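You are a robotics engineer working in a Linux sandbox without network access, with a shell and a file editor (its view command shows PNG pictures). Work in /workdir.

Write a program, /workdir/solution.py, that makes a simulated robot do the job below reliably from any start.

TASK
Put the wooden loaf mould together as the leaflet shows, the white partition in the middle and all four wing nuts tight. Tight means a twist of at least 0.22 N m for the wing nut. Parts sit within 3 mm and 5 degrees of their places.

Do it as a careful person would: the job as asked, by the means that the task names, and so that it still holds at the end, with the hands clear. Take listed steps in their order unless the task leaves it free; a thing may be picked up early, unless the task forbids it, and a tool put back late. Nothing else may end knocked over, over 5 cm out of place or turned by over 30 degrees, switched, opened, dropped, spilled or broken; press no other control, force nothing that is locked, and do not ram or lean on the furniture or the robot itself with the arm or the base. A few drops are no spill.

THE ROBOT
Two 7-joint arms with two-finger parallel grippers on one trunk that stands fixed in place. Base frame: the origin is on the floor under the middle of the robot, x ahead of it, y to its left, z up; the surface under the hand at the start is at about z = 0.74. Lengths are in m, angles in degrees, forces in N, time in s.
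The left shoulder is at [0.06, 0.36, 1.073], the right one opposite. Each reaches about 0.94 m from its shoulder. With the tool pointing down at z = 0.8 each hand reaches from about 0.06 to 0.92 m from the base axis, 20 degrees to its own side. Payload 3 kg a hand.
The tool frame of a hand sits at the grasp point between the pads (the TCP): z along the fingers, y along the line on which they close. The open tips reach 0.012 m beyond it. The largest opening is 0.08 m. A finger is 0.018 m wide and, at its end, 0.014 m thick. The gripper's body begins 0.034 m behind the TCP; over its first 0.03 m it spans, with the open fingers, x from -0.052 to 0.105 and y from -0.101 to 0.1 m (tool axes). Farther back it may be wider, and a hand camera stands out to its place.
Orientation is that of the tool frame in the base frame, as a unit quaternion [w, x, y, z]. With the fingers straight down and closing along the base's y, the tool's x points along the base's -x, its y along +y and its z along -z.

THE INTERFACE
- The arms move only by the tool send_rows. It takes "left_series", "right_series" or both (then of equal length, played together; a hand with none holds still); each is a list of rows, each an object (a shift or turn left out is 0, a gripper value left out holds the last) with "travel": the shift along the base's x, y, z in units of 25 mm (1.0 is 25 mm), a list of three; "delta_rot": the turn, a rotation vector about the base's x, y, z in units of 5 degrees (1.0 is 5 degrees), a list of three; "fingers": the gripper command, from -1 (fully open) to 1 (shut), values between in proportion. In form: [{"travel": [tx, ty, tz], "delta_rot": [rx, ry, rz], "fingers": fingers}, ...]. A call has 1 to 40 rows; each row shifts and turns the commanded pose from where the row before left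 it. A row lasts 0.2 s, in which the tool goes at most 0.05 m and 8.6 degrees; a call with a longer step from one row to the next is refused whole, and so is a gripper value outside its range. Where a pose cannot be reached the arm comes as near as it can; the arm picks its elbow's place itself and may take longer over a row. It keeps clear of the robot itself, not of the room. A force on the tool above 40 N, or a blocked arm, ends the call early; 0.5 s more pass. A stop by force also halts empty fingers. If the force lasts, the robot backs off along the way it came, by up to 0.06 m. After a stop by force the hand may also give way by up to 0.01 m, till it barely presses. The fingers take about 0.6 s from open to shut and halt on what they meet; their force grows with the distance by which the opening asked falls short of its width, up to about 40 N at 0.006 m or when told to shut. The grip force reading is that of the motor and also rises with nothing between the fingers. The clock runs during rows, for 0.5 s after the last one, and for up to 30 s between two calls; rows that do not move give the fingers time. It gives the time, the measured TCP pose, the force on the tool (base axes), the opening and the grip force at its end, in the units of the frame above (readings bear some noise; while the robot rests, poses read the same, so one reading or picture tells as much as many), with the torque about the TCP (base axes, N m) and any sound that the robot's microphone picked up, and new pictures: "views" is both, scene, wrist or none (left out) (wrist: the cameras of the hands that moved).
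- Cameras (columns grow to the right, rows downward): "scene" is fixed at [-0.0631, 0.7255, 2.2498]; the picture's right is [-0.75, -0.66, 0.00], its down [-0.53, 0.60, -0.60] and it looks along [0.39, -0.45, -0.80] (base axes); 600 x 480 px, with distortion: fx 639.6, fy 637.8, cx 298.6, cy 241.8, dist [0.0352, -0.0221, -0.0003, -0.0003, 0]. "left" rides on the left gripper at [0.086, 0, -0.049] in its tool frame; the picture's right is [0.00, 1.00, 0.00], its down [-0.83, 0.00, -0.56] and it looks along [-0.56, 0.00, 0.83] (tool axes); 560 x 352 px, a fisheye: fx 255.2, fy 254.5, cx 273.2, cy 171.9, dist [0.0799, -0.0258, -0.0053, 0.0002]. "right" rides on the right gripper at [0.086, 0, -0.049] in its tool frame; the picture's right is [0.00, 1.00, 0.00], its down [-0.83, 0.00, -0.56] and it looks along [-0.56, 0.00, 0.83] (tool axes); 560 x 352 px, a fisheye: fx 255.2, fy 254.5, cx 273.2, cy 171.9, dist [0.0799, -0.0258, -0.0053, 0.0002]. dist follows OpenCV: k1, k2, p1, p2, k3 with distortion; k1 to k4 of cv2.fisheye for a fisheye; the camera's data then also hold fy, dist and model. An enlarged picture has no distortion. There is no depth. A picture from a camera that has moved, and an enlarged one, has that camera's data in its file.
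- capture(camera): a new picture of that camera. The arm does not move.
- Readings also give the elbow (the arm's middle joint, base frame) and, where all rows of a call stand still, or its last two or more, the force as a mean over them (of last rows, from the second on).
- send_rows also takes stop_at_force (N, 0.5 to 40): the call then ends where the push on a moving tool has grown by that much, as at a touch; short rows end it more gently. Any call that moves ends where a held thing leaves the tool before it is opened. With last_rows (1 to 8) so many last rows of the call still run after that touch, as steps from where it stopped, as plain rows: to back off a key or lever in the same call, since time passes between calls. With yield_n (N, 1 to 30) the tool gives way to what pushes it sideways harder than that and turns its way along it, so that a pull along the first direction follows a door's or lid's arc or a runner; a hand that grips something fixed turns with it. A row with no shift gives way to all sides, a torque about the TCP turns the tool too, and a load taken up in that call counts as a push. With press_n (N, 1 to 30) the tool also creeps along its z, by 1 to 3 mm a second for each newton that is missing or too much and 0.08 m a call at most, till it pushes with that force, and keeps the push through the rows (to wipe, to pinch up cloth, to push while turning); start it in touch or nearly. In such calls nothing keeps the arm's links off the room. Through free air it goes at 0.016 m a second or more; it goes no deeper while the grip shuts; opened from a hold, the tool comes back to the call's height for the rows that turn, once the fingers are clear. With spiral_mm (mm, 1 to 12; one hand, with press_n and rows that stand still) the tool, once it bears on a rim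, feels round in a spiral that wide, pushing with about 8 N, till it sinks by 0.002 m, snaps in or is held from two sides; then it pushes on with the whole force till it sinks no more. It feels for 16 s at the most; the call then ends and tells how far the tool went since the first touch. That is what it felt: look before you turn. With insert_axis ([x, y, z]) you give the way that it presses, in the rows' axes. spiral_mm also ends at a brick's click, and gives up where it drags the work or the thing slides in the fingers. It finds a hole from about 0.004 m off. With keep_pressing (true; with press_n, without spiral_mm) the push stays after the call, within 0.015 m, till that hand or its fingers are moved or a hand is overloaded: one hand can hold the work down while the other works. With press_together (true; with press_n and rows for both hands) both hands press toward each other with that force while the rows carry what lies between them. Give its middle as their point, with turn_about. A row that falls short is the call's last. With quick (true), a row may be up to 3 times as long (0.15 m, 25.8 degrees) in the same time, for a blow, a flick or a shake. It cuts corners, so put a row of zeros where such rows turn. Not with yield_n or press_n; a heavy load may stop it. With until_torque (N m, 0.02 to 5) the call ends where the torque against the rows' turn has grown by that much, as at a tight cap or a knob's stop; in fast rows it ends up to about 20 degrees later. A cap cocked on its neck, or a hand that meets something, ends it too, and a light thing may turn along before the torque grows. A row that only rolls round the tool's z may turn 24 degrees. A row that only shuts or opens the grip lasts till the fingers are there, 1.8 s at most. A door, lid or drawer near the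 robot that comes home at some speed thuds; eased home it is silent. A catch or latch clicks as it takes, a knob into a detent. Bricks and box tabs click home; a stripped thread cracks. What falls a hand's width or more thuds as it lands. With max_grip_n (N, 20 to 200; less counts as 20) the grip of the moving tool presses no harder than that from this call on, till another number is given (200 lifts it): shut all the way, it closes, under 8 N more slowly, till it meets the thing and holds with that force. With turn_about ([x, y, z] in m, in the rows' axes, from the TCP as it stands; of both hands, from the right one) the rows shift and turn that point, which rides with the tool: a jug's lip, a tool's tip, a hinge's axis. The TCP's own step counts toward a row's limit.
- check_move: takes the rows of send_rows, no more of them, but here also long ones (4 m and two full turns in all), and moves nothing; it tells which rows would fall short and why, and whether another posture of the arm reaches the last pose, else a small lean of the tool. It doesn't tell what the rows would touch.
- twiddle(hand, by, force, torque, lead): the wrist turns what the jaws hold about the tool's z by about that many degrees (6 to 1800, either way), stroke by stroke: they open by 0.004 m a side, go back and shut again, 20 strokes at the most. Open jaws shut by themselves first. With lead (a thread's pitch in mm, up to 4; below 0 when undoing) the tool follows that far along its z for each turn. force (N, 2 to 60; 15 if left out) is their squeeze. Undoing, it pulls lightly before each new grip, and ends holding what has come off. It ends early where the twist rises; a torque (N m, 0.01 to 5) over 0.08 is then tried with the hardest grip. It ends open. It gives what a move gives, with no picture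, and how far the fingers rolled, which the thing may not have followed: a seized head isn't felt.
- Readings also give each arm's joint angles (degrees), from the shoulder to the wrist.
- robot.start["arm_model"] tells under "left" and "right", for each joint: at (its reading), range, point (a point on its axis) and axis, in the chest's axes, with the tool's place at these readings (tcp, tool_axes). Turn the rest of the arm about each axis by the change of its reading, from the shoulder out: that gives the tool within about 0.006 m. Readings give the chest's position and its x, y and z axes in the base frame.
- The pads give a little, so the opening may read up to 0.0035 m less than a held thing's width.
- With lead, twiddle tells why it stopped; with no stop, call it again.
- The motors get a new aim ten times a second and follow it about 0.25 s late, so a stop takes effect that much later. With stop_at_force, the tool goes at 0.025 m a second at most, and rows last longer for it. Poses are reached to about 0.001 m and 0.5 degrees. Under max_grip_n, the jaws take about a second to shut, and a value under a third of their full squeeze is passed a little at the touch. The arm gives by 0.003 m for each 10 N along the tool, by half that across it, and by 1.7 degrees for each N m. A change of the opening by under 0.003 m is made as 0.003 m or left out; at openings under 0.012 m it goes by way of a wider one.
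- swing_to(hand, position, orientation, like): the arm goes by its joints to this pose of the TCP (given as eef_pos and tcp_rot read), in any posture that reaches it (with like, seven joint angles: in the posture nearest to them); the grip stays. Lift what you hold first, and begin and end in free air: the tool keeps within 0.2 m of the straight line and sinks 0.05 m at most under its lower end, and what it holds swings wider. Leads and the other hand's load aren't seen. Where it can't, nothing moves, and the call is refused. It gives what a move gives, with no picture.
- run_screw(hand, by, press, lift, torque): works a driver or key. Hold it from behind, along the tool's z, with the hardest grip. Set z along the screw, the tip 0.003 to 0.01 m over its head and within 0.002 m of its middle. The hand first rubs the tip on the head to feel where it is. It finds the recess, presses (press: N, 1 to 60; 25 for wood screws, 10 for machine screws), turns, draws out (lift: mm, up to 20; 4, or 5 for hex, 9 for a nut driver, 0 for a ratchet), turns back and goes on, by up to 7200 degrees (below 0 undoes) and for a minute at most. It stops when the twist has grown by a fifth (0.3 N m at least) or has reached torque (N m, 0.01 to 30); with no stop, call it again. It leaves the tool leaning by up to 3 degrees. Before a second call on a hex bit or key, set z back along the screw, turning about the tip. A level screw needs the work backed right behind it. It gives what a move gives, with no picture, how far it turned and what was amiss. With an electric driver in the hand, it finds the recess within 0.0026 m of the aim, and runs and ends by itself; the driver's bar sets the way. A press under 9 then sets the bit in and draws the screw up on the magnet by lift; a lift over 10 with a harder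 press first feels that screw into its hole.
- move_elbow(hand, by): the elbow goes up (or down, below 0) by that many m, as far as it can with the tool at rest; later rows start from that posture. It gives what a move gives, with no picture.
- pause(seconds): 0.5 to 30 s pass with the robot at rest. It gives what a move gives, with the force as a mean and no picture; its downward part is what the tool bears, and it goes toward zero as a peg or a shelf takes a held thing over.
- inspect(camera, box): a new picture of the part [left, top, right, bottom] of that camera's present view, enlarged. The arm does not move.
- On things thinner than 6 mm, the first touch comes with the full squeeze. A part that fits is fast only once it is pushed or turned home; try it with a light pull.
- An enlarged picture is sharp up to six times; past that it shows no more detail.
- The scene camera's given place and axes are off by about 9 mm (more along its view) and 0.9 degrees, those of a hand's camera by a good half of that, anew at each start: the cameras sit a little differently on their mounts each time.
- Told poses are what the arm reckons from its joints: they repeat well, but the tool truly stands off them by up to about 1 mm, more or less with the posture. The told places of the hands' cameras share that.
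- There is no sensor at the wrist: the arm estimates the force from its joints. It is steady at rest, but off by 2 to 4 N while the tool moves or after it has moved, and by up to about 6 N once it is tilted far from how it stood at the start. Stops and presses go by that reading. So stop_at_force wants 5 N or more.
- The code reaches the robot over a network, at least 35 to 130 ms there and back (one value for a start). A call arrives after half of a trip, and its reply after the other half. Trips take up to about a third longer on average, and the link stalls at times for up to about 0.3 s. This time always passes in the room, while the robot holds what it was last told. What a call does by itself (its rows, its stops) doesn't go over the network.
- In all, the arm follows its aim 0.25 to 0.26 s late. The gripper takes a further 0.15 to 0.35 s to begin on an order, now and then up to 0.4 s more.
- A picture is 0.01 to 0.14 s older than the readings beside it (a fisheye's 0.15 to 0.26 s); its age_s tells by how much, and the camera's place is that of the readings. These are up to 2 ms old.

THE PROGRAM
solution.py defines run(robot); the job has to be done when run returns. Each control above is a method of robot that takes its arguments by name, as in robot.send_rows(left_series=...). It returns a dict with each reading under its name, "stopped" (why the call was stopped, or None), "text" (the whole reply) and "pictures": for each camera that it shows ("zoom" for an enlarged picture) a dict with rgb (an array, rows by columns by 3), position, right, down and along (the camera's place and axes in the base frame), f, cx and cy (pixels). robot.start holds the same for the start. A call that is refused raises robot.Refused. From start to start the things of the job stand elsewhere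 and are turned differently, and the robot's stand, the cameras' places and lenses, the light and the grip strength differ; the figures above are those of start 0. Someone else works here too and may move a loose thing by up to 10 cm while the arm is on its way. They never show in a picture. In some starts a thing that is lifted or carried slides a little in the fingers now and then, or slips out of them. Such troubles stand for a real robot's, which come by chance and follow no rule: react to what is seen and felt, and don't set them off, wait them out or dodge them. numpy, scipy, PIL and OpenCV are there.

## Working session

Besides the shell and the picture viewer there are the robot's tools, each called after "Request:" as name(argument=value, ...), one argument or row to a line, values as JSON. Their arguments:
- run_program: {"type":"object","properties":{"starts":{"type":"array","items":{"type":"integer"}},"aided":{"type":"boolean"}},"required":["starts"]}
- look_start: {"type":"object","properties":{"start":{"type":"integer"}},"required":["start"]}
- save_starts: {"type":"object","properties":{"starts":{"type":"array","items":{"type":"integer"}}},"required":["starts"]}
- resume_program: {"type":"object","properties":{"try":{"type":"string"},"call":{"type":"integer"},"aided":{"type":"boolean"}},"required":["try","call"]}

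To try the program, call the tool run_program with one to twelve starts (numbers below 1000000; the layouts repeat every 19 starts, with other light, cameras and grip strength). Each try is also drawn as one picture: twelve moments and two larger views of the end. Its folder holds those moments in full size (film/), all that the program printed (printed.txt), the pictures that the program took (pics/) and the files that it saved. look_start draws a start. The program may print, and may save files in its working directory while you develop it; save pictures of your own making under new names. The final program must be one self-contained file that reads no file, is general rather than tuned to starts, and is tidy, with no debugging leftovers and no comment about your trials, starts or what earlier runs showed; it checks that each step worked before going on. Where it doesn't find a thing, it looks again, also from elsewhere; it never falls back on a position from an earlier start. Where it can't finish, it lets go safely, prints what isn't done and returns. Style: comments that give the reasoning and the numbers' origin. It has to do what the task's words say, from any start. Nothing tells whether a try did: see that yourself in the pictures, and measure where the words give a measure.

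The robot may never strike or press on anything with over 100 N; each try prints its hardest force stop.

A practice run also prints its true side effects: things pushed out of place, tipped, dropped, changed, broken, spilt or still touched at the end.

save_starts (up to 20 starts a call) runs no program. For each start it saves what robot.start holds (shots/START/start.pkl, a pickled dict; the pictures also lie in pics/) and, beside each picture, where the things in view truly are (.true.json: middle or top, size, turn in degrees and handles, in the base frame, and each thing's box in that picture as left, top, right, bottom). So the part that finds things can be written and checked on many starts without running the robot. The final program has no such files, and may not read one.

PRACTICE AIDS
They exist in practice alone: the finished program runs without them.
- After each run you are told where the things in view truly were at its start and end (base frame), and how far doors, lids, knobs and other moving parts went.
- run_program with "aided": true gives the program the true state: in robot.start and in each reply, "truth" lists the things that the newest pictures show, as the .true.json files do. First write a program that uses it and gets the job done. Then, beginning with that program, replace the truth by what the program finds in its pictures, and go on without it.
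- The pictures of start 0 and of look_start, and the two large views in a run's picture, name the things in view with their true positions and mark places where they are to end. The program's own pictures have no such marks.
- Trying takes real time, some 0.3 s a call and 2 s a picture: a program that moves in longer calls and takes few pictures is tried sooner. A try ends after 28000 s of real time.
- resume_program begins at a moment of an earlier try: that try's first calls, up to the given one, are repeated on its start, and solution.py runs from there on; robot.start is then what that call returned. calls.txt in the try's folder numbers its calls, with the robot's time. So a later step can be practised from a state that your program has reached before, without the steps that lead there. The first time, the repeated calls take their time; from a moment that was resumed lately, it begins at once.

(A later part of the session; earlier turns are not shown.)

```bash
cd /workdir && cat src/60_nuts.py; cat tmp/devlog.py tmp/lib.py tmp/resume.py tmp/e7.py tmp/e8.py tmp/mk.sh
```

```text
TIPS = np.array([[0.0174, 0, 0.0148], [-0.0174, 0, 0.0148]])  # where the pads meet a nut's wings
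SPAN = 0.0346                     # the opening that reads with a nut held so
NUT_OPENING = 0.045
NUT_POINTS = NUT.marks[:, 0]
PITCH = 0.001
SIDE_TOP = BASE_TOP + HEIGHT
RIGHTS_ITSELF = 30                # a nut let go at less tilt falls onto its seat; it tips over from about 38


def tilt(pose):
    return angle(pose.R[:, 2], Z)


class Nutwork(Woodwork):
    looks = None

    def spot_nuts(self, views, middle, half):
        """Places that look like nuts, the likeliest first."""
        tall = sum((thing.body for thing in self.things if thing.name not in ('board', 'nut')), Boxes())
        cleats = [board.pose(middle) for board in self.named('board')
                  for middle, half in zip(board.shape.body.middle, board.shape.body.half) if 0.005 < half[0] < 0.01]
        found = []
        for place, score in EdgeMap(views, 0.752, middle, half, screens(self.things), 0.002).tangles(40):
            if (score > 0.06 and Boxes([place - 0.002, place + [0.002, 0.002, 0.2]]).gap(tall) > 0.004
                    and min(arm.stretch(place) for arm in self.arms) < 0.83 and abs(place[1]) < 0.58):
                found.append((place, score * (0.5 if any(np.linalg.norm(place - c) < 0.012 for c in cleats) else 1)))
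        found.sort(key=lambda f: -f[1])
        log('spots', [(p[:2].round(3).tolist(), round(float(s), 2)) for p, s in found[:7]])
        return [place for place, _ in found]

    def roll_start(self, arm, place, sweep, margin=0.01):
        """A pose, fingers down, and a posture from which the last joint can roll so far with room round it."""
        room, hold = self.room(arm.load), arm.load and (arm.load.shape, arm.hold)
        postures = [q for yaw in (0, 120) for q in arm.chain.postures(Pose(place, hand_axes(yaw)))]
        if postures:
            q = min(postures, key=arm.chain.strain)
            starts = np.radians(np.arange(-190, 106 - sweep, 15))
            for start in sorted(starts, key=lambda s: abs(s - arm.q[6])):
                poses = [arm.chain.fk(np.r_[q[:6], start + np.radians(d)])[0] for d in np.linspace(0, sweep, 13)]
                if all(arm.body(pose, arm.opening, hold).gap(room) > margin for pose in poses):
                    return poses[0], np.r_[q[:6], start]
        return None

    def study(self, arm, nut):
        """Look closely at a nut from three sides and find how it lies; False if none is there."""
        place = nut.pose(NUT_MIDDLE)
        inward = unit((arm.chain.point[0] - place) * [1, 1, 0])
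        stands = (self.roll_start(arm, np.array([*(place + back * inward)[:2], height]), 200)
                  for height, back in ((0.855, 0), (0.87, 0), (0.87, 0.03), (0.9, 0.03), (0.92, 0.07)))
        stand = next(filter(None, stands), None)
        if stand is None:
            raise Trouble('there is no room to look at a nut')
        arm.travel(*stand)
        views = []
        for turned in (0, 100, 100):
            arm.send(arm.roll_rows(turned) + [row()] if turned else [row(opening=0.08)])
            arm.rest()
            views.append(arm.zoom(cube(place, 0.026)))
        Nutwork.looks = Nutwork.looks or NutLooks()
        fits = [fit(NUT, guess, views, (0.002, 0.0012, 0.0008, 0.0006), (0.004, 0.004, 0.004, 15, 15, 15), screens(self.named('base', 'side')))
                for guess, _ in self.looks.search(views, place, 0.016, (0.745, 0.76))]
        pose, support, _ = max(fits, key=lambda f: f[1])
        log('study', arm.name, pose(NUT_MIDDLE), 'tilt %.0f roll %.0f low %.4f' % (tilt(pose), 90 - angle(pose.R[:, 0], Z), pose(NUT_POINTS)[:, 2].min()), [round(f[1], 2) for f in fits])
        keep('study', views[0], NUT, pose)
        if support < 0.38:
            return False
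        nut.shape, nut.pose = NUT, pose
        return True

    def has_room(self, arm, pose, room, finger_gap=-0.0002):
        """Whether the hand can be here, open or shut on a nut, and come here from above."""
        fingers = Boxes(*finger_corners(NUT_OPENING), *finger_corners(SPAN))
        return (fingers.at(pose).gap(room) > finger_gap and HAND.at(pose).gap(room) > 0.003
                and all(arm.body(pose.moved(up * Z), NUT_OPENING).gap(room) > 0.001 for up in (0.003, 0.015, 0.04, 0.08)))

    def posture(self, arm, pose, room, above=0.07):
        """A posture for the hand above this pose, from which it can come down to it; or None."""
        for q in arm.chain.postures(pose.moved(above * Z)):
            low = arm.chain.ik(q, pose)
            if low is not None and arm.body(pose, NUT_OPENING, q=low).gap(room) > -0.001:
                return q
        return None

    def tip_grips(self, arm, nut, leans):
        """Hand poses that take a nut by its wing tips, each with how far (m) the tips lie within the pads."""
        room, tips, found = self.room(nut), nut.pose(TIPS), []
        low, high = tips[np.argsort(tips[:, 2])]
        level = unit((high - low) * [1, 1, 0])
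        slope = 90 - angle(high - low, Z)
        for yaw in (heading(level) - 90, heading(level) + 90):
            for lean in leans:
                for inset, share in ((i, s) for i in (8, 6, 4.5, 3.5, 2.7, 2, 1.5, 1.1) for s in (0, 0.5, 1)):
                    if slope * (1 - share) > 16 or share and slope < 6:
                        continue
                    R = turn(np.cross(level, Z), share * slope) @ hand_axes(yaw, lean)
                    # The lower tip goes to the pad's lowest corner, and the nut midway between the pads.
                    spot = np.array([-np.sign(lean) * (9 - inset) / 1000, (low - tips.mean(0)) @ R[:, 1], (12.4 - inset) / 1000])
                    pose = Pose(low - R @ spot, R)
                    if self.has_room(arm, pose, room):
                        found.append((pose, inset))
                        break
        return found

    def pinch(self, arm, nut, grip, q, opening=NUT_OPENING):
        """Take a nut off the table at this grip."""
        arm.travel(grip.moved(0.07 * Z), q)
        arm.fingers(opening)
        arm.line(grip.moved(0.022 * Z), step=0.02, still=0)
        stopped = arm.line(grip.moved(0.008 * Z), step=0.005, stop_at_force=12)
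        # The arm lands up to a millimetre off; what it reads here is made good on the last bit.
        arm.aim = arm.aim.toward(arm.pose, 0.4)
        stopped = stopped or arm.line(grip.moved(-0.0003 * Z), step=0.002, stop_at_force=8)
        log('   pinch err', (arm.pose.p - grip.p) * 1000, arm.read('contact_force'), stopped and stopped[:20])
        if arm.pose.p[2] > grip.p[2] + 0.0025:
            arm.shift(0.05 * Z)
            raise Trouble('the fingers met something on the way to a nut')
        arm.fingers(0)
        hold = arm.pose.inv() @ nut.pose
        arm.shift(0.014 * Z, step=0.005, still=0)
        arm.shift(0.03 * Z, step=0.015)
        st(arm, 'pinched')
        if arm.opening < 0.008:
            raise Trouble('a nut was missed')
        arm.load, arm.hold = nut, hold.moved(-Y * hold(TIPS)[:, 1].mean())

    def check_nut_hold(self, arm):
        """Measure how the nut sits in the fingers; it may have swivelled about its tips."""
        arm.rest()
        view, guess = arm.zoom(cube((arm.pose @ arm.hold)(NUT_MIDDLE), 0.02)), arm.pose @ arm.hold
        pivot, fits = guess(TIPS).mean(0), []
        for swivel in (0, -12, 12, -25, 25, -40, 40):
            R = turn(arm.pose.R[:, 1], swivel) @ guess.R
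            fits.append(fit(NUT, Pose(pivot - R @ TIPS.mean(0), R), [view], (0.002, 0.0012, 0.0008, 0.0005),
                            (0.002, 0.001, 0.002, 6, 8, 6), axes=arm.pose.R))
        pose, support, _ = max(fits, key=lambda f: f[1])
        hold = arm.pose.inv() @ pose
        log('   nut hold', hold(TIPS).mean(0) * 1000, (hold(TIPS).mean(0) - arm.hold(TIPS).mean(0)) * 1000, rotvec(hold.R @ arm.hold.R.T).round(1), 'tilt %.0f' % tilt(pose), support, 'op', arm.opening)
        keep('nuthold', view, NUT, pose)
        if support > 0.35:
            arm.hold = hold

    def free_spots(self, room):
        """Places where a nut can be set down: on the boards, or on the table between them."""
        boards = self.named('board')
        spots = [board.pose([x, y, 0]) * [1, 1, 0] + BOARD * Z for board in boards
                 for x in np.linspace(-0.127, 0.127, 9) for y in np.linspace(-0.082, 0.082, 5)]
        known = np.concatenate([thing.pose(cube(0, np.r_[half, 0])) for thing, half in
                                [(b, BOARD_HALF) for b in boards] + [(self.named('base')[0], BASE_HALF)]])
        table = cv2.convexHull(np.float32(known[:, :2]))
        spots += [np.array([x, y, TABLE]) for x in np.arange(0.33, 0.8, 0.035) for y in np.arange(-0.4, 0.4, 0.035)
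                  if cv2.pointPolygonTest(table, (x, y), True) > 0.03]
        return [spot for spot in spots if Boxes([spot + [-0.02, -0.02, 0.0035], spot + [0.02, 0.02, 0.05]]).gap(room) > 0]

    def set_down_pose(self, arm, wanted, taker):
        """Where and how to set the held nut down, as near the wanted tilt as can be, for the taker's arm."""
        nut, hold = arm.load, arm.hold
        room, here = self.room(nut), arm.pose.p
        spots = [s for s in self.free_spots(room) if arm.stretch(s) < 0.78 and taker.stretch(s) < 0.77]
        misses = {lean: max(abs(tilt(Pose(R=hand_axes(0, lean)) @ hold) - wanted) - (0 if wanted else 12), 0)
                  for lean in range(-42, 66, 3)}
        leans = sorted(misses, key=lambda lean: misses[lean] + 0.02 * abs(lean))[:10]
        options = [(misses[lean] + 0.02 * abs(lean) + 15 * np.linalg.norm(spot - here) + 40 * max(taker.stretch(spot) - 0.65, 0), i, lean)
                   for i, spot in enumerate(spots) for lean in leans]
        for _, i, lean in sorted(options):
            found = []
            for yaw in range(0, 360, 30):
                R = hand_axes(yaw, lean)
                points = (hold(NUT_POINTS)) @ R.T
                pose = Pose(spots[i] - [*points.mean(0)[:2], points[:, 2].min()], R)
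                if self.has_room(arm, pose, room):
                    lying = pose @ hold
                    lying = flat(*spots[i], heading(lying.R[:, 0])) if not wanted else lying
                    # The next grip has to be possible too: from above, or leaning toward the wings.
                    next_lean = -22 if wanted else 0
                    wings = heading(-lying.R[:, 2]) if wanted else yaw
                    grip = Pose(spots[i] + 0.02 * Z, hand_axes(wings, next_lean))
                    if HAND.at(grip).gap(room) > 0.006:
                        q, then = self.posture(arm, pose, room), self.posture(taker, grip, room) if wanted else Chain.REST
                        if q is not None and then is not None:
                            found.append((arm.chain.strain(q) + taker.chain.strain(then) + 0.15 * abs(q[6] - arm.q[6]), pose, q))
            found = [f for f in found if f[0] < (4.5 if wanted else 2.8)]
            if found:
                return min(found, key=lambda f: f[0])[1:]
        raise Trouble('there is no place to set a nut down')

    def set_down(self, arm, wanted, taker):
        nut = arm.load
        pose, q = self.set_down_pose(arm, wanted, taker)
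        log('   set down', pose.p, 'tilt %.0f lean %.0f' % (tilt(pose @ arm.hold), angle(pose.R[:, 2], -Z)), np.degrees(q).round())
        arm.travel(pose.moved(0.07 * Z), q)
        arm.line(pose.moved(0.012 * Z), step=0.02)
        arm.aim = arm.aim.toward(arm.pose, 0.4)
        stopped = arm.line(pose.moved(-0.0005 * Z), step=0.002, stop_at_force=8)
        log('   down err', (arm.pose.p - pose.p) * 1000, arm.read('contact_force'), stopped and stopped[:20], arm.opening)
        nut.pose, arm.load = arm.pose @ arm.hold, None
        arm.fingers(0.052)
        arm.shift(0.06 * Z, step=0.02)

    def turn_over(self, arm, nut, taker):
        """Take a nut by its tips and set it down upright or, if one turn can't do that, so that the next can."""
        room, options = self.room(nut), []
        for pose, inset in self.tip_grips(arm, nut, (0, -12, -20, -26, -31, -35, 15, 30, 40, 46, 51)):
            hold = pose.inv() @ nut.pose
            left = min(tilt(Pose(R=hand_axes(0, lean)) @ hold) for lean in range(-36, 58, 3))
            cost = (max(left - 15, 0) if left < RIGHTS_ITSELF else 40) + 25 / inset
            options.append((cost, pose, left, inset))
        for cost, pose, left, inset in sorted(options, key=lambda o: o[0]):
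            q = self.posture(arm, pose, room)
            if q is not None and arm.chain.strain(q) < 2.8:
                break
        else:
            raise Trouble('no grip for a nut')
        log('   pick lean %.0f left %.0f inset %.1f' % (angle(pose.R[:, 2], -Z) * np.sign(pose.R[2, 0]), left, inset), np.degrees(q).round())
        self.pinch(arm, nut, pose, q)
        self.check_nut_hold(arm)
        left = min(tilt(Pose(R=hand_axes(0, lean)) @ arm.hold) for lean in range(-39, 61, 3))
        self.set_down(arm, 0 if left < RIGHTS_ITSELF else 88, taker)

    def stud_top(self, stud):
        return self.named('base')[0].pose(STUDS[stud])

    def screw_on(self, arm, nut, stud, mode):
        room = self.room(nut)
        floor = BOARD if nut.pose.p[2] > 0.743 else TABLE
        nut.pose = flat(*nut.pose(TIPS).mean(0)[:2], floor, heading(nut.pose.R[:, 0]))
        options = [(self.posture(arm, pose, room), pose) for pose, _ in self.tip_grips(arm, nut, (0,))]
        q, grip = min((o for o in options if o[0] is not None), key=lambda o: arm.chain.strain(o[0]) + 0.1 * abs(o[0][6] - arm.q[6]))
        self.pinch(arm, nut, grip, q)
        base = self.named('base')[0]
        height = arm.hold.p[2]  # of the TCP above the nut's seat
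        start = self.roll_start(arm, self.stud_top(stud) + (height + 0.03) * Z, 270, 0.004)
        arm.travel(*start)
        view = arm.look()
        self.refit(base, [view], lift=0.0005, tilt=0.05)
        self.check_nut_hold(arm)
        top = self.stud_top(stud)
        close = arm.zoom(cube(top, 0.015))
        pose, support, count = fit(STUD, Pose(top), [close], (0.002, 0.001, 0.0005), (0.002, 0.002, 0.0002, 0.01, 0.01, 0.01), [(NUT, arm.pose @ arm.hold)])
        log('   stud', (pose.p - top) * 1000, support, count)
        keep('stud', close, STUD, pose)
        top = pose.p
        over = Pose(top - arm.aim.R @ arm.hold.p, arm.aim.R)
        arm.line(over.moved(0.004 * Z), step=0.01)
        stopped = arm.line(over.moved(-0.008 * Z), step=0.002, stop_at_force=6, still=0)
        st(arm, 'touch %.1f' % ((arm.pose.p[2] - over.p[2]) * 1000), stopped and stopped[:20])
        stopped = arm.send(arm.roll_rows(270), press_n=4)
        st(arm, 'first %.1f' % ((arm.pose.p[2] - over.p[2]) * 1000), stopped)
        arm.fingers(NUT_OPENING)
        arm.load = None
        axis = (arm.pose @ arm.hold).p
        arm.aim = arm.pose
        arm.line(Pose([*axis[:2], arm.pose.p[2]], hand_axes(heading(-arm.aim.R[:, 0]))))
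        for stroke in range(20):
            if mode == 'twiddle' and stroke == 6:
                arm.send(arm.roll_rows(-180))
                arm.call('twiddle', hand=arm.name, by=1800, lead=1.0, torque=0.35)
                log(self.state['text'][:300], '...', self.state['text'][-200:])
                st(arm, 'twiddled %.1f' % ((arm.pose.p[2] - over.p[2]) * 1000))
                arm.aim = arm.pose
                break
            arm.send(arm.roll_rows(-180) + [row(-Z * PITCH / 2), row(opening=0)])
            st(arm, 'gripped')
            if stroke < 7:
                stopped = arm.send(arm.roll_rows(180), until_torque=0.3)
            else:
                for k in range(6):
                    stopped = arm.send([row(spin=arm.aim.R[:, 2] * 5)] * 6, until_torque=0.3)
                    st(arm, '   part', stopped)
                    if stopped:
                        break
            st(arm, 'stroke %d %.1f' % (stroke, (arm.pose.p[2] - over.p[2]) * 1000), stopped)
            if stopped:
                for k in range(3):
                    arm.send([row(spin=arm.aim.R[:, 2] * 1)] * 2)
                    st(arm, '   more', self.state.get('sound'))
                log(self.state['text'][:200])
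            arm.fingers(NUT_OPENING)
            if stopped:
                st(arm, 'open')
                break
        arm.shift(0.04 * Z)
        nut.name = 'tight nut'
        nut.pose = flat(*top[:2], SIDE_TOP, heading(arm.aim.R[:, 1]))
        view = arm.look()
        self.refit(base, [view], lift=0.0005, tilt=0.05)
        keep('done', arm.zoom(cube(top, 0.025)), NUT, nut.pose)


import pickle, time, traceback
_LOG=open('log.txt','w'); _T0=time.time(); _K=[0]
def log(*a):
    _LOG.write(' '.join((np.array2string(np.round(x,4),separator=',',suppress_small=True) if isinstance(x,np.ndarray) else ('%.4g'%x if isinstance(x,float) else str(x))) for x in a)+'\n'); _LOG.flush()
def dump(name,obj): pickle.dump(obj,open(name+'.pkl','wb'))
def pk(v): return (v.pic,v.tool.p,v.opening)
def st(a,tag,s=None): log('  ',tag,'t=%.1f'%a.bench.state['t'],a.pose.p,'F',a.read('contact_force').round(1),'T',a.read('ft_torque').round(2),'op %.4f'%a.opening,'q7 %.0f'%np.degrees(a.q[6]),s or '')
def keep(tag,v,shape,pose):
    k=2 if v.model=='fisheye' else 1
    img=cv2.resize(v.rgb,None,fx=k,fy=k,interpolation=cv2.INTER_CUBIC)
    P=pose(shape.seen_from(pose.inv()(v.p))[0]); P=P[in_the_open(v,P)] if len(P) else P
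    for u in v.project(P): cv2.circle(img,(int(((u[0]+.5)*k-.5)*16),int(((u[1]+.5)*k-.5)*16)),20,(0,255,0),-1,cv2.LINE_AA,4)
    _K[0]+=1; cv2.imwrite('k%03d_%s.jpg'%(_K[0],tag),img[...,::-1]); log('   [k%03d]'%_K[0])
import glob,pickle,time,sys
from PIL import Image
for f in sorted(glob.glob('/workdir/src/[0-9]*.py')): exec(compile(open(f).read(),f,'exec'))
def log(*a): print(*[(np.array2string(np.round(x,4),separator=',',suppress_small=True) if isinstance(x,np.ndarray) else ('%.4g'%x if isinstance(x,float) else x)) for x in a])
def save(name,ims,cols,size=None):
    ims=[Image.fromarray(np.clip(i,0,255).astype(np.uint8)).convert('RGB') for i in ims]
    if size: ims=[i.resize((size,int(size*i.height/i.width)),Image.LANCZOS) for i in ims]
    w=max(i.width for i in ims); h=max(i.height for i in ims)
    W=Image.new('RGB',(w*cols,h*((len(ims)+cols-1)//cols)))
    for k,i in enumerate(ims): W.paste(i,((k%cols)*w,(k//cols)*h))
    W.save('/workdir/tmp/'+name+'.png')
def rect(view,pose,hx,hy,res):
    xs=np.arange(-hx,hx,res)+res/2; ys=np.arange(-hy,hy,res)+res/2
    G=np.stack([*np.meshgrid(xs,-ys),np.zeros((len(ys),len(xs)))],-1)
    uv=view.project(pose(G)).astype(np.float32)
    return cv2.remap(view.rgb,uv[...,0],uv[...,1],cv2.INTER_CUBIC)
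STARTS=[0,2,5,6,8,9,10,11,12,14,18]
def load(s):
    d=pickle.load(open(f'/workdir/runs/007_start{s}/survey.pkl','rb'))
    fx=pickle.load(open('/workdir/tmp/fixes.pkl','rb'))[s]
    d['V']={n:[View(p,fx[n]) for p in d[n]] for n in ('left','right')}; d['fix']=fx
    d['nuts']=[(t,[View(p,fx[n]) for p in rec]) for n in ('left','right') for t,rec in d[n+'_nuts']]
    return d
def uv_(r,fix=np.zeros(6)): return View(r[0],fix,r[1],r[2])
def draw(view,shape,pose,k=1,others=(),fingers=True,img=None,col=(0,255,0)):
    if img is None: img=cv2.resize(view.rgb,None,fx=k,fy=k,interpolation=cv2.INTER_CUBIC)
    P,Tn=shape.seen_from(pose.inv()(view.p)); P=pose(P); P=P[in_the_open(view,P,others,fingers)]
    for u in view.project(P): cv2.circle(img,(int(((u[0]+.5)*k-.5)*16),int(((u[1]+.5)*k-.5)*16)),20,col,-1,cv2.LINE_AA,4)
    return img
import json
def truth(s):
    tr=json.load(open(f'/workdir/shots/{s%19}/pics/000_scene.true.json')); return tr if isinstance(tr,list) else tr['things']
def start(s): return pickle.load(open(f'/workdir/shots/{s}/start.pkl','rb'))
def chains(s):
    st=start(s); return {n:Chain(st['arm_model'][n],np.array(st['chest position'])) for n in ('left','right')}
def things_of(s):
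    o=[]
    for name,k,p,R in pickle.load(open('/workdir/tmp/worlds.pkl','rb'))[s]:
        sh=([BASE,SIDE,WALL]+BOARDS)[k] if name!='leaflet' else Shape(1,[k[0][0]-k[1][0],k[0][0]+k[1][0]])
        o.append(Thing(name,sh,Pose(p,R)))
    return o
def st(*a,**k): pass
def keep(*a,**k): pass
exec(open('/workdir/tmp/resume.py').read())
class FakeRobot:
    class Refused(Exception): pass
    def __init__(self,start): self.start=dict(start)
def offline(path,cls=None):
    d=pickle.load(open(path,'rb')); return restore(cls or Nutwork,FakeRobot(d['start']),path)
def put(arm,q,opening=0.08):
    p=arm.chain.fk(q)[0]; s=arm.bench.state; x,y,z,w=Rot.from_matrix(p.R).as_quat()
    s[arm.name+'_eef_pos']=p.p; s[arm.name+'_tcp_rot']=[w,x,y,z]; s[arm.name+'_joint angles']=np.degrees(q); s[arm.name+'_opening']=opening; arm.aim=p
class Shim:
    def __init__(self,robot,start): self.__dict__['r']=robot; self.__dict__['start']=start
    def __getattr__(self,n): return getattr(self.r,n)
def restore(cls,robot,path):
    d=pickle.load(open(path,'rb')); kinds=[BASE,SIDE,WALL]+BOARDS+[NUT,LUMP]
    now=robot.start
    j=cls(Shim(robot,d['start'])); j.state=now
    for a,(fix,parked) in zip(j.arms,d['arms']): a.fix,a.parked,a.aim=fix,parked,a.pose
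    for name,k,p,R,row_ in d['things']:
        t=Thing(name,kinds[k] if isinstance(k,int) else Shape(1,[k[0][0]-k[1][0],k[0][0]+k[1][0]]),Pose(p,R)); t.row=row_; j.things.append(t)
    return j
def checkpoint(j,name):
    kinds=[BASE,SIDE,WALL]+BOARDS+[NUT,LUMP]
    d=dict(t=j.state['t'],things=[(t.name,kinds.index(t.shape) if t.shape in kinds else (t.shape.body.middle,t.shape.body.half),t.pose.p,t.pose.R,getattr(t,'row',None)) for t in j.things],
           arms=[(a.fix,a.parked) for a in j.arms],start={k:v for k,v in j.robot.start.items()})
    dump(name,d); log('CHECKPOINT',name,'t',j.state['t'])
def run(robot):
    try:
        j=Nutwork(robot); j.survey()
        spots=j.spot_nuts(j.views,*AREA)[:4]
        nuts=[Thing('nut',LUMP,Pose(p-NUT_MIDDLE)) for p in spots]; j.things+=nuts
        base=j.named('base')[0]; sides=sorted(j.named('side'),key=lambda s:-s.pose.p[1])
        r=1 if base.pose.R[1,1]>0 else -1
        for s,k in zip(sides,(r,-r)): j.put_side(s,k)
        g=1 if base.pose.R[1,0]>0 else -1
        walls=sorted(j.named('end wall'),key=lambda s:-s.pose.p[1])
        for w,k in zip(walls+j.named('partition'),(g,-g,0)): j.put_wall(w,k)
        checkpoint(j,'walls')
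        free=[0,1,2,3]
        for k,nut in enumerate(sorted(nuts,key=lambda n:-n.pose.p[1])):
            arm=min(j.arms,key=lambda a:a.stretch(nut.pose.p))
            stud=min(free,key=lambda s:arm.stretch(j.stud_top(s))); free.remove(stud)
            try:
              for rnd in range(5):
                if not j.study(arm,nut): log('no nut'); break
                if tilt(nut.pose)<12:
                    j.screw_on(arm,nut,stud,'twiddle' if k%2 else 'own'); break
                j.turn_over(arm,nut,arm)
            except Trouble: log(traceback.format_exc()); arm.load=None; arm.fingers(0.06); arm.shift(0.05*Z)
        for a in j.arms: j.park(a)
    except Exception: log(traceback.format_exc())
def run(robot):
    try:
        j=restore(Nutwork,robot,'/workdir/runs/016_start10/walls.pkl')
        a=j.arms[0]; base=j.named('base')[0]
        def T(tag):
            Ts=[]
            for k in range(2):
                a.call('pause',seconds=0.5); Ts.append(a.read('ft_torque')[2])
            log(tag,'Tz',np.array(Ts),'yaw %.2f aim %.2f'%(heading(a.pose.R[:,0]),heading(a.aim.R[:,0])),a.pose.p,a.read('contact_force'),'op %.4f'%a.opening,[l for l in j.state['text'].split('\n') if 'sound' in l or 'heard' in l])
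        def mould(tag):
            v=a.look()
            for s in j.named('side'):
                pose,sup,n=fit(SIDE,s.pose,[v],(0.006,0.003,0.0015,0.001),(0.01,0.01,0.001,0.1,0.1,5),screens(j.things,s)); log(tag,'side yaw %.2f'%heading(pose.R[:,0]),sup,n)
        a.shift(0.025*Z); a.send(a.roll_rows(-90)+[row(opening=0.022)]); a.shift(-0.0225*Z,step=0.005); T('down')
        mould('before')
        a.fingers(0); T('shut')
        a.send([row(spin=a.aim.R[:,2]*3)]*5); T('15')
        for k in range(22):
            a.send([row(spin=a.aim.R[:,2]*2)]); T('step %d'%k)
            if k%4==3: mould('   ')
        keep('fork',a.zoom(cube(a.pose.p-0.008*Z,0.025)),NUT,Pose())
        a.fingers(0.03); T('open')
        mould('after')
    except Exception: log(traceback.format_exc())
#!/bin/bash
cd /workdir; cat src/[0-9]*.py tmp/devlog.py $1 > solution.py; python3 -m py_compile solution.py
```

```bash
cd /workdir && ls runs/016_start10 | head -60 && sed -n '/CHECKPOINT/,$p' runs/016_start10/log.txt | cut -c1-190 | grep -v '^   \[k' | head -90
```

```text
calls.txt
film
film.png
k001_take.jpg
k002_hold.jpg
k003_hold.jpg
k004_base.jpg
k005_take.jpg
k006_hold.jpg
k007_hold.jpg
k008_base.jpg
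k009_take.jpg
k010_hold.jpg
k011_hold.jpg
k012_groove.jpg
k013_groove.jpg
k014_take.jpg
k015_hold.jpg
k016_hold.jpg
k017_groove.jpg
k018_groove.jpg
k019_take.jpg
k020_hold.jpg
k021_hold.jpg
k022_groove.jpg
k023_groove.jpg
k024_study.jpg
k025_nuthold.jpg
k026_study.jpg
k027_nuthold.jpg
k028_study.jpg
k029_nuthold.jpg
k030_stud.jpg
k031_done.jpg
k032_study.jpg
k033_study.jpg
k034_nuthold.jpg
k035_study.jpg
k036_nuthold.jpg
k037_stud.jpg
k038_done.jpg
k039_study.jpg
k040_nuthold.jpg
k041_study.jpg
k042_nuthold.jpg
k043_stud.jpg
k044_done.jpg
log.txt
pics
printed.txt
solution.py
walls.pkl
CHECKPOINT walls t 312.8
   travel t 318 [ 0.33,-0.5 , 1.08] off 0.6325 0.2436 elbow 0.10 q7 14 
   travel t 323.2 [0.6999,0.326 ,0.8551] off 0.925 0.429 elbow 0.04 q7 -8 
study left [0.7039,0.3281,0.7494] tilt 98 roll 12 low 0.7432 [0.56, 0.54, 0.43, 0.37, 0.32, 0.3]
   pick lean 0 left 62 inset 1.1 [  2., 36.,  1.,105., -1., 39., 66.]
   travel t 350.2 [0.7059,0.3324,0.8264] off 1.311 0.162 elbow 0.12 q7 23 
   pinch err [0.0812,0.2275,0.3283] [-0.6,-0.4, 3.8] None
   pinched t=359.5 [0.7056,0.3322,0.8001] F [1.5,0.2,1. ] T [-0.02, 0.12,-0.1 ] op 0.0343 q7 89 
   nut hold [0.2495,0.0892,6.5524] [-0.0574, 0.0892,-1.3581] [3.2,0.7,0.5] tilt 98 0.7625 op 0.0343
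   set down [0.7037,0.3469,0.7601] tilt 89 lean 9 [  5., 34., -3.,109.,-11., 33., 72.]
   travel t 363.9 [0.7037,0.3469,0.8301] off 0.5556 0.4824 elbow 0.11 q7 20 
   down err [-0.2871, 0.4558,-0.1226] [1.1,1.1,2.7] None 0.0343
   travel t 377.2 [0.7012,0.344 ,0.8551] off 0.6367 0.4285 elbow 0.19 q7 33 
study left [0.6998,0.3456,0.7492] tilt 98 roll -10 low 0.7431 [0.59, 0.46, 0.42, 0.3, 0.32, 0.28]
   pick lean -26 left 15 inset 1.1 [  -9.,  42.,   6.,  92.,  19.,  62.,-136.]
   travel t 400 [0.7012,0.3478,0.8292] off 0.7465 0.2507 elbow 0.20 q7 35 
   pinch err [-0.161 ,-0.1739, 0.5467] [ 2. ,-0.3, 3.2] None
   pinched t=411.8 [0.7009,0.3477,0.8034] F [ 1.7, 0.1,-0.5] T [ 0.08, 0.04,-0.17] op 0.0343 q7 -135 
   nut hold [ 6.4759,-0.1018, 7.3915] [-0.1988,-0.1018,-1.7565] [-0.3,-0.2, 0.3] tilt 98 0.8547 op 0.0343
   set down [0.7008,0.3504,0.7615] tilt 18 lean 54 [-22., 45., 13., 96., 49., 65., 46.]
   travel t 420.4 [0.7008,0.3504,0.8315] off 0.686 0.1621 elbow 0.06 q7 -5 
   down err [ 0.3286,-0.2898,-0.3838] [ 0.7,-0.3, 2.3] None 0.0343
   travel t 436.9 [0.7012,0.3418,0.8551] off 1.892 0.1911 elbow 0.01 q7 -2 
study left [0.702 ,0.3436,0.7527] tilt 1 roll -1 low 0.7426 [0.43, 0.28, 0.22, 0.26, 0.18, 0.22]
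   travel t 456.2 [0.7021,0.3437,0.8292] off 1.5 0.3676 elbow 0.24 q7 37 
   pinch err [-0.6089,-0.0559, 0.    ] [0.9,0.4,2.6] None
   pinched t=468.5 [0.7021,0.3437,0.8034] F [ 0.7, 0.1,-0.6] T [0.03,0.13,0.02] op 0.0348 q7 -97 
   travel t 474.8 [0.5733,0.069 ,0.8799] off 0.9426 0.1215 elbow 0.04 q7 8 
   refit base [1.4853,1.3964,0.0118] [-0.01, 0.  , 0.48] 0.6743 32
   nut hold [-0.393 ,-0.1622, 3.6374] [-0.6571,-0.1622,-0.9631] [  0.6,-21. , -1. ] tilt 21 0.2544 op 0.0348
   stud [-0.9201, 0.2894, 0.008 ] 0.8382 28
   touch -7.8 t=480.5 [0.5714,0.0706,0.842 ] F [1.8,0.1,2. ] T [0.11,0.17,0.05] op 0.0348 q7 -165 
   first -6.5 t=482.1 [0.5723,0.0709,0.8433] F [ 0.6, 1.4,-5.5] T [-0.01, 0.16,-0.05] op 0.0346 q7 -210 
   gripped t=488.5 [0.5716,0.0694,0.8445] F [-0.4, 0.9, 1.4] T [ 0.02,-0.08,-0.08] op 0.0346 q7 -34 
   stroke 0 -6.0 t=490.7 [0.5715,0.0698,0.8438] F [ 1.8,-0.5, 1. ] T [-0.04, 0.14, 0.05] op 0.0346 q7 -209 
   gripped t=495.6 [0.5717,0.0696,0.8439] F [ 2.2,-0.1, 1.1] T [-0.01, 0.16,-0.01] op 0.0346 q7 -34 
   stroke 1 -6.4 t=498.5 [0.5716,0.0698,0.8434] F [ 0.4,-0.2,-1.5] T [0.01,0.04,0.02] op 0.0346 q7 -209 
   gripped t=504.1 [0.5718,0.0694,0.8433] F [1.1,0.9,1.4] T [ 0.02,-0.02,-0.01] op 0.0346 q7 -34 
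   stroke 2 -6.8 t=507.1 [0.5719,0.0702,0.843 ] F [ 1. ,-1. ,-0.9] T [0.01,0.04,0.03] op 0.0346 q7 -209 
   gripped t=512.9 [0.5718,0.0696,0.8434] F [0.2,0.6,0.8] T [-0.05, 0.  , 0.03] op 0.0346 q7 -33 
   stroke 3 -7.0 t=515.0 [0.5719,0.0706,0.8428] F [-0.4,-1. , 2.4] T [ 0.04,-0.09, 0.01] op 0.0346 q7 -209 
   gripped t=519.7 [0.572 ,0.0698,0.8427] F [0.7,0. ,0.6] T [ 0.05, 0.05,-0.11] op 0.0346 q7 -33 
   stroke 4 -7.8 t=523.4 [0.572 ,0.0701,0.842 ] F [ 2.4,-1.7,-0.9] T [0.06,0.07,0.12] op 0.0346 q7 -208 
   gripped t=529.1 [0.5716,0.0698,0.8417] F [-0.4, 0.1, 2.1] T [ 0.08,-0.01,-0.03] op 0.0346 q7 -33 
   stroke 5 -8.5 t=532.0 [0.5714,0.0697,0.8413] F [ 0.3, 0.7,-1.3] T [-0.21,-0.02, 0.01] op 0.0346 q7 -208 
   gripped t=537.1 [0.5718,0.0701,0.8418] F [ 0.4,-1.3, 1.1] T [ 0.17, 0.08,-0.09] op 0.0346 q7 -33 
   stroke 6 -8.6 t=539.2 [0.5715,0.0697,0.8412] F [-0.2,-1.2, 2.5] T [ 0.17,-0.04,-0.09] op 0.0346 q7 -208 
   gripped t=544.3 [0.5717,0.0699,0.8411] F [ 0.4,-1.4, 1.2] T [0.16,0.12,0.04] op 0.0346 q7 -33 
      part t=546.0 [0.5715,0.0699,0.841 ] F [-0.5,-0.7, 0.7] T [-0.03, 0.05, 0.02] op 0.0346 q7 -62 
      part t=547.8 [0.5714,0.07  ,0.8409] F [1.8,0.2,2.5] T [-0.02, 0.3 ,-0.05] op 0.0343 q7 -91 
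      part t=549.5 [0.5714,0.07  ,0.8408] F [ 0.7,-0.8, 1.4] T [0.22,0.13,0.05] op 0.0346 q7 -120 
      part t=551.3 [0.5714,0.0701,0.8407] F [ 1.6,-0.1, 0.6] T [ 0.01, 0.22,-0.06] op 0.0346 q7 -149 
      part t=553.1 [0.5716,0.07  ,0.8406] F [-0.7, 1.2, 1.7] T [0.04,0.13,0.08] op 0.0346 q7 -179 
      part t=555.6 [0.5717,0.07  ,0.8405] F [ 1.9,-1.4,-1.7] T [ 0.09,-0.04,-0.04] op 0.0346 q7 -209 
   stroke 7 -9.3 t=555.6 [0.5717,0.07  ,0.8405] F [ 1.9,-1.4,-1.7] T [ 0.09,-0.04,-0.04] op 0.0346 q7 -209 
   gripped t=561.4 [0.5716,0.0693,0.8408] F [ 1.1,-0.1, 1.5] T [0.05,0.25,0.03] op 0.0346 q7 -32 
      part t=563.1 [0.5713,0.0694,0.8407] F [-2.8,-1.5, 1.6] T [ 0.02,-0.06, 0.02] op 0.0346 q7 -62 
      part t=564.9 [0.5711,0.0696,0.8406] F [-2.5, 1.3, 2.4] T [0.04,0.02,0.03] op 0.0346 q7 -91 
      part t=566.6 [0.5712,0.0701,0.8404] F [-2. , 1.1, 1. ] T [0.14,0.1 ,0.06] op 0.0346 q7 -120 
      part t=568.4 [0.5713,0.0704,0.8403] F [-3.7, 3.2, 1.3] T [-0.14,-0.12, 0.06] op 0.0346 q7 -150 
      part t=570.2 [0.5716,0.0705,0.8402] F [-2.9, 2.1, 2.2] T [ 0.1 ,-0.02,-0.12] op 0.0346 q7 -179 
      part t=571.9 [0.5719,0.0708,0.84  ] F [ 3.6,-0.1, 1.4] T [0.23,0.1 ,0.01] op 0.0346 q7 -208 
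   stroke 8 -9.8 t=571.9 [0.5719,0.0708,0.84  ] F [ 3.6,-0.1, 1.4] T [0.23,0.1 ,0.01] op 0.0346 q7 -208 
   gripped t=576.8 [0.5721,0.0698,0.8403] F [-0.1,-0.4, 2.2] T [ 0.05,-0.01, 0.06] op 0.0346 q7 -33 
      part t=578.5 [0.5718,0.0699,0.8402] F [ 0.3,-0.4, 2.6] T [-0.04, 0.09,-0.12] op 0.0346 q7 -62 
      part t=580.3 [0.5716,0.0701,0.84  ] F [1.7,1.7,0.2] T [ 0.12, 0.21,-0.14] op 0.0343 q7 -90 
      part t=582.5 [0.5716,0.0703,0.8399] F [-1.2, 2.3, 3.6] T [-0.09, 0.12, 0.03] op 0.0346 q7 -120 
      part t=584.2 [0.5717,0.0704,0.8399] F [-3.1, 2. , 1.7] T [ 0.16,-0.06,-0.1 ] op 0.0346 q7 -150 
      part t=586.4 [0.5719,0.0705,0.8398] F [-1. , 3.4, 4. ] T [ 0.3 ,-0.3 ,-0.01] op 0.0346 q7 -179 
      part t=588.2 [0.5721,0.0705,0.8397] F [1.4,2. ,1.4] T [ 0.04,-0.14,-0.09] op 0.0346 q7 -208 
   stroke 9 -10.1 t=588.2 [0.5721,0.0705,0.8397] F [1.4,2. ,1.4] T [ 0.04,-0.14,-0.09] op 0.0346 q7 -208 
   gripped t=593.1 [0.5721,0.0694,0.8397] F [1.3,0.2,2. ] T [-0.11, 0.03, 0.  ] op 0.0346 q7 -32 
      part t=594.9 [0.5716,0.0695,0.8396] F [ 0.5,-0.5, 1.1] T [ 0.12, 0.09,-0.1 ] op 0.0346 q7 -62 
      part t=596.6 [0.571 ,0.0699,0.8397] F [-1. , 0.7, 0.3] T [ 0.07, 0.02,-0.05] op 0.0346 q7 -90 
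      part t=598.4 [0.571 ,0.0703,0.8396] F [-1.3, 1.9, 1.2] T [-0.02, 0.17,-0.12] op 0.0346 q7 -120 
      part t=600.6 [0.5716,0.0707,0.8393] F [-2.7, 3.2, 0.9] T [ 0.03,-0.08, 0.03] op 0.0346 q7 -150 
      part t=602.4 [0.5719,0.0709,0.8392] F [-1.3, 2.6, 2.6] T [ 0.  , 0.06,-0.04] op 0.0346 q7 -179 
      part t=604.1 [0.5723,0.0708,0.8394] F [1.6,1.9,1.9] T [-0.02,-0.06,-0.02] op 0.0346 q7 -208 
   stroke 10 -10.4 t=604.1 [0.5723,0.0708,0.8394] F [1.6,1.9,1.9] T [-0.02,-0.06,-0.02] op 0.0346 q7 -208 
   gripped t=608.9 [0.5718,0.0698,0.8389] F [ 1.8,-0.7, 1.1] T [-0.07, 0.06, 0.  ] op 0.0346 q7 -32 
      part t=610.7 [0.5716,0.0699,0.8388] F [ 0.1,-1.7, 0.9] T [ 0.17,-0.08,-0.08] op 0.0346 q7 -61 
      part t=612.9 [0.5714,0.07  ,0.8387] F [1. ,0.2,1.1] T [-0.15, 0.01, 0.05] op 0.0346 q7 -90 
      part t=614.6 [0.5715,0.0702,0.8387] F [-1. , 0.8, 0.6] T [-0.03,-0.07,-0.03] op 0.0346 q7 -120 
      part t=617.1 [0.572 ,0.0703,0.8385] F [-0.1,-1.1,-1. ] T [-0.01,-0.17,-0.02] op 0.0346 q7 -149 
      part t=618.5 [0.572 ,0.0704,0.8385] F [-1.2, 0.8, 0.7] T [ 0.01,-0.07,-0.15] op 0.0346 q7 -163 stopped in row 4 (left hand): the torque grew by the amount asked; the commanded pose is 
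   stroke 11 -11.3 t=618.5 [0.572 ,0.0704,0.8385] F [-1.2, 0.8, 0.7] T [ 0.01,-0.07,-0.15] op 0.0346 q7 -163 stopped in row 4 (left hand): the torque grew by the amount asked; the commanded 
      more t=620.2 [0.572 ,0.0704,0.8385] F [-1.7,-0.8, 4.1] T [ 0.21,-0.13, 0.11] op 0.0346 q7 -164 
      more t=621.2 [0.572 ,0.0704,0.8385] F [0. ,0.5,5.5] T [-0.07,-0.02, 0.3 ] op 0.0346 q7 -166 
      more t=622.2 [0.572 ,0.0704,0.8385] F [-0.8,-0.2, 4.1] T [ 0.03,-0.16, 0.24] op 0.0346 q7 -168 
t: 622.2
```

```bash
cd /workdir && cat runs/019_start10/log.txt | cut -c1-160 | head -50; cat tmp/t32.py; cat tmp/t26.py
```

```text
down Tz [0.02,0.02] yaw 30.38 aim 30.40 [0.5716,0.0705,0.8404] [-0.2,-0.5, 1.5] op 0.0216 []
before side yaw -92.23 0.7347 92
before side yaw 87.83 0.7532 77
shut Tz [-0.01, 0.02] yaw 30.38 aim 30.39 [0.5717,0.0703,0.8404] [ 1.2,-1.7, 2. ] op 0.0118 []
15 Tz [-0.1 ,-0.13] yaw 15.51 aim 15.42 [0.572 ,0.0704,0.8408] [0.1,1.7,5.2] op 0.0110 []
step 0 Tz [-0.07,-0.06] yaw 13.55 aim 13.46 [0.572 ,0.0704,0.8409] [0.7,0.5,5.5] op 0.0108 []
step 1 Tz [0.05,0.08] yaw 11.48 aim 11.49 [0.572 ,0.0704,0.841 ] [ 1.3,-0.4, 4.6] op 0.0108 []
step 2 Tz [0.2 ,0.07] yaw 9.76 aim 9.64 [0.572 ,0.0704,0.841 ] [0.7,0.4,5. ] op 0.0108 []
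step 3 Tz [0.12,0.14] yaw 7.68 aim 7.77 [0.572 ,0.0704,0.841 ] [0.,2.,6.] op 0.0110 []
    side yaw -92.34 0.7152 115
    side yaw 87.75 0.8453 27
step 4 Tz [0.28,0.14] yaw 5.62 aim 5.82 [0.5721,0.0704,0.841 ] [-1.1, 1.1, 6.4] op 0.0110 []
step 5 Tz [0.2,0.2] yaw 3.78 aim 3.89 [0.5721,0.0704,0.841 ] [ 1.2,-0.8, 3.8] op 0.0110 []
step 6 Tz [0.19,0.17] yaw 1.95 aim 1.96 [0.5721,0.0704,0.841 ] [ 0.7,-0.9, 5.5] op 0.0110 []
step 7 Tz [0.29,0.2 ] yaw -0.23 aim 0.00 [0.5721,0.0704,0.841 ] [0.5,0.2,4.5] op 0.0110 []
    side yaw -92.38 0.7087 87
    side yaw 87.63 0.9299 19
step 8 Tz [0.4 ,0.19] yaw -2.18 aim -1.96 [0.5721,0.0704,0.841 ] [ 0.7,-0.7, 5.1] op 0.0110 []
step 9 Tz [0.32,0.39] yaw -4.24 aim -3.91 [0.5721,0.0704,0.841 ] [ 0.7,-0.8, 5.3] op 0.0110 []
step 10 Tz [0.43,0.22] yaw -6.31 aim -5.95 [0.5722,0.0704,0.841 ] [-1.8, 1.5, 5. ] op 0.0110 []
step 11 Tz [0.41,0.29] yaw -7.91 aim -7.86 [0.5722,0.0704,0.841 ] [-0.7, 0.3, 4.1] op 0.0110 []
    side yaw -92.46 0.7242 78
    side yaw 87.67 0.8548 18
step 12 Tz [0.4 ,0.26] yaw -10.10 aim -9.83 [0.5722,0.0704,0.841 ] [-0.9,-1.2, 4.4] op 0.0113 []
step 13 Tz [0.3,0.3] yaw -12.06 aim -11.83 [0.5723,0.0704,0.841 ] [1.2,0.4,6.7] op 0.0113 []
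step 14 Tz [0.35,0.49] yaw -13.90 aim -13.73 [0.5723,0.0705,0.841 ] [ 1.8,-1.3, 3. ] op 0.0113 []
step 15 Tz [0.56,0.5 ] yaw -15.87 aim -15.65 [0.5723,0.0705,0.841 ] [ 2.5,-0.9, 3.7] op 0.0113 []
    side yaw -92.51 0.7027 72
    side yaw 88.22 0.8465 15
step 16 Tz [0.57,0.45] yaw -17.95 aim -17.61 [0.5723,0.0705,0.841 ] [ 1.5,-0.3, 4.5] op 0.0113 []
step 17 Tz [0.44,0.4 ] yaw -19.81 aim -19.57 [0.5723,0.0705,0.841 ] [1.7,1. ,4.4] op 0.0113 []
step 18 Tz [0.59,0.37] yaw -21.79 aim -21.54 [0.5724,0.0705,0.841 ] [0.4,0.8,6.7] op 0.0113 []
step 19 Tz [0.6 ,0.42] yaw -23.90 aim -23.51 [0.5724,0.0705,0.841 ] [-0.4, 1.1, 6.6] op 0.0115 []
    side yaw -92.59 0.6547 71
    side yaw 87.72 0.6374 29
step 20 Tz [0.57,0.54] yaw -25.65 aim -25.43 [0.5724,0.0705,0.841 ] [ 1.3,-0.9, 4.9] op 0.0115 []
step 21 Tz [0.54,0.47] yaw -27.66 aim -27.39 [0.5724,0.0705,0.841 ] [-0.4, 1.1, 6. ] op 0.0115 []
   [k001]
open Tz [0.01,0.02] yaw -27.66 aim -27.46 [0.5724,0.0705,0.841 ] [0.5,0.2,1.7] op 0.0302 []
after side yaw -92.70 0.6765 75
after side yaw 87.64 0.6602 33
exec(open('/workdir/tmp/lib.py').read())
def keep(*a): pass
class R0:
    def __init__(s,k): s.start=start(k)
for s in (4,8,10,14):
    V=[uv_(r,f) for r,f in pickle.load(open(f'/workdir/runs/015_start{s}/survey2.pkl','rb'))]
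    j=Nutwork(R0(s)); W=things_of(s) if s!=4 else None
    if W is None: continue
    T=pickle.load(open(f'/workdir/runs/015_start{s}/things.pkl','rb'))
    j.things=[t for t in W if t.name in('board','leaflet')]+[Thing(n,{'side':SIDE,'base':BASE}.get(n,WALL),Pose(p,R)) for n,p,R in T if n not in('board','leaflet')]
    t0=time.time(); sp=j.spot_nuts(V,*AREA); print(time.time()-t0)
    nuts=[Thing('nut',LUMP,Pose(p-NUT_MIDDLE)) for p in sp[:4]]; j.things+=nuts
    L=NutLooks()
    for nut in nuts:
        p=nut.pose(NUT_MIDDLE); near=sorted([v for v in V if in_the_open(v,p[None]+0.004*Z,screens(j.things)).all()],key=lambda v:np.linalg.norm(v.p-p))[:5]
        fits=[fit(NUT,g,near,(0.002,0.0015,0.001),(0.004,0.004,0.004,15,15,15)) for g,_ in L.search(near,p,0.008)]
        nut.pose=max(fits,key=lambda f:f[1])[0]; nut.shape=NUT
        fl=BOARD if nut.pose(NUT_MIDDLE)[2]>0.749 else TABLE; nut.pose=nut.pose.moved(Z*(fl-nut.pose(NUT_POINTS)[:,2].min()))
        arm=min(j.arms,key=lambda a:a.stretch(p)); t0=time.time()
        G=j.tip_grips(arm,nut,(0,-12,-20,-26,-31,-35,15,30,40,46,51)); t1=time.time()
        log(s,p,'tilt',tilt(nut.pose),[(int(round(angle(g.R[:,2],-Z)*np.sign(g.R[2,0]))),i) for g,i in G],t1-t0)
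        if G:
            best=min(G,key=lambda g:min(tilt(Pose(R=hand_axes(0,l))@g[0].inv()@nut.pose) for l in range(-36,58,3)))[0]
            arm.load,arm.hold=nut,best.inv()@nut.pose
            for w in (0,88):
                t1=time.time(); pose,q=j.set_down_pose(arm,w,arm); log('    ',w,pose.p,tilt(pose@arm.hold),np.degrees(q).round(),arm.chain.strain(q),time.time()-t1)
            arm.load=None
exec(open('/workdir/tmp/lib.py').read())
def surveys():
    for s in STARTS:
        d=load(s); yield s,d['V']['left']+d['V']['right']
    for s in (17,16,7,3):
        d=pickle.load(open(f'/workdir/runs/011_start{s}/e2.pkl','rb'))
        yield s,[uv_(r,d[n]['fix']) for n in ('left','right') for r in d[n]['survey']]
if __name__=='__main__':
  ims=[]
  for s,V in surveys():
    t0=time.time(); tr=truth(s)
    M={z:EdgeMap(V,z,(0.58,0),(0.33,0.6)) for z in (0.811,0.754,0.746)}
    t1=time.time(); print('start',s,round(t1-t0,1))
    def near(r,names):
        t=min([t for t in tr if any(n in t['name'] for n in names) and 'leaf' not in t['name']],key=lambda t:np.hypot(t['centre'][0]-r[0],t['centre'][1]-r[1]))
        d=np.hypot(t['centre'][0]-r[0],t['centre'][1]-r[1]); return ('%.2f*'%r[3]) if d<0.008 else ('%.2f'%r[3])
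    for z,half,names,k in ((0.811,SIDE_HALF,['side'],5),(0.811,WALL_HALF,['wall','partition'],12),(0.754,(0.145,0.07),['studded'],4),(0.746,(0.155,0.11),['parts board'],5)):
        print('  ',names[0],[near(r,names) for r in M[z].rectangles(half,k)])
    print('  ',round(time.time()-t1,1))
    if s in (0,5): ims+= [np.rot90(M[z].layers.max(0)*255,1)[:, ::-1] for z in M]
  save('a',ims,3)
```

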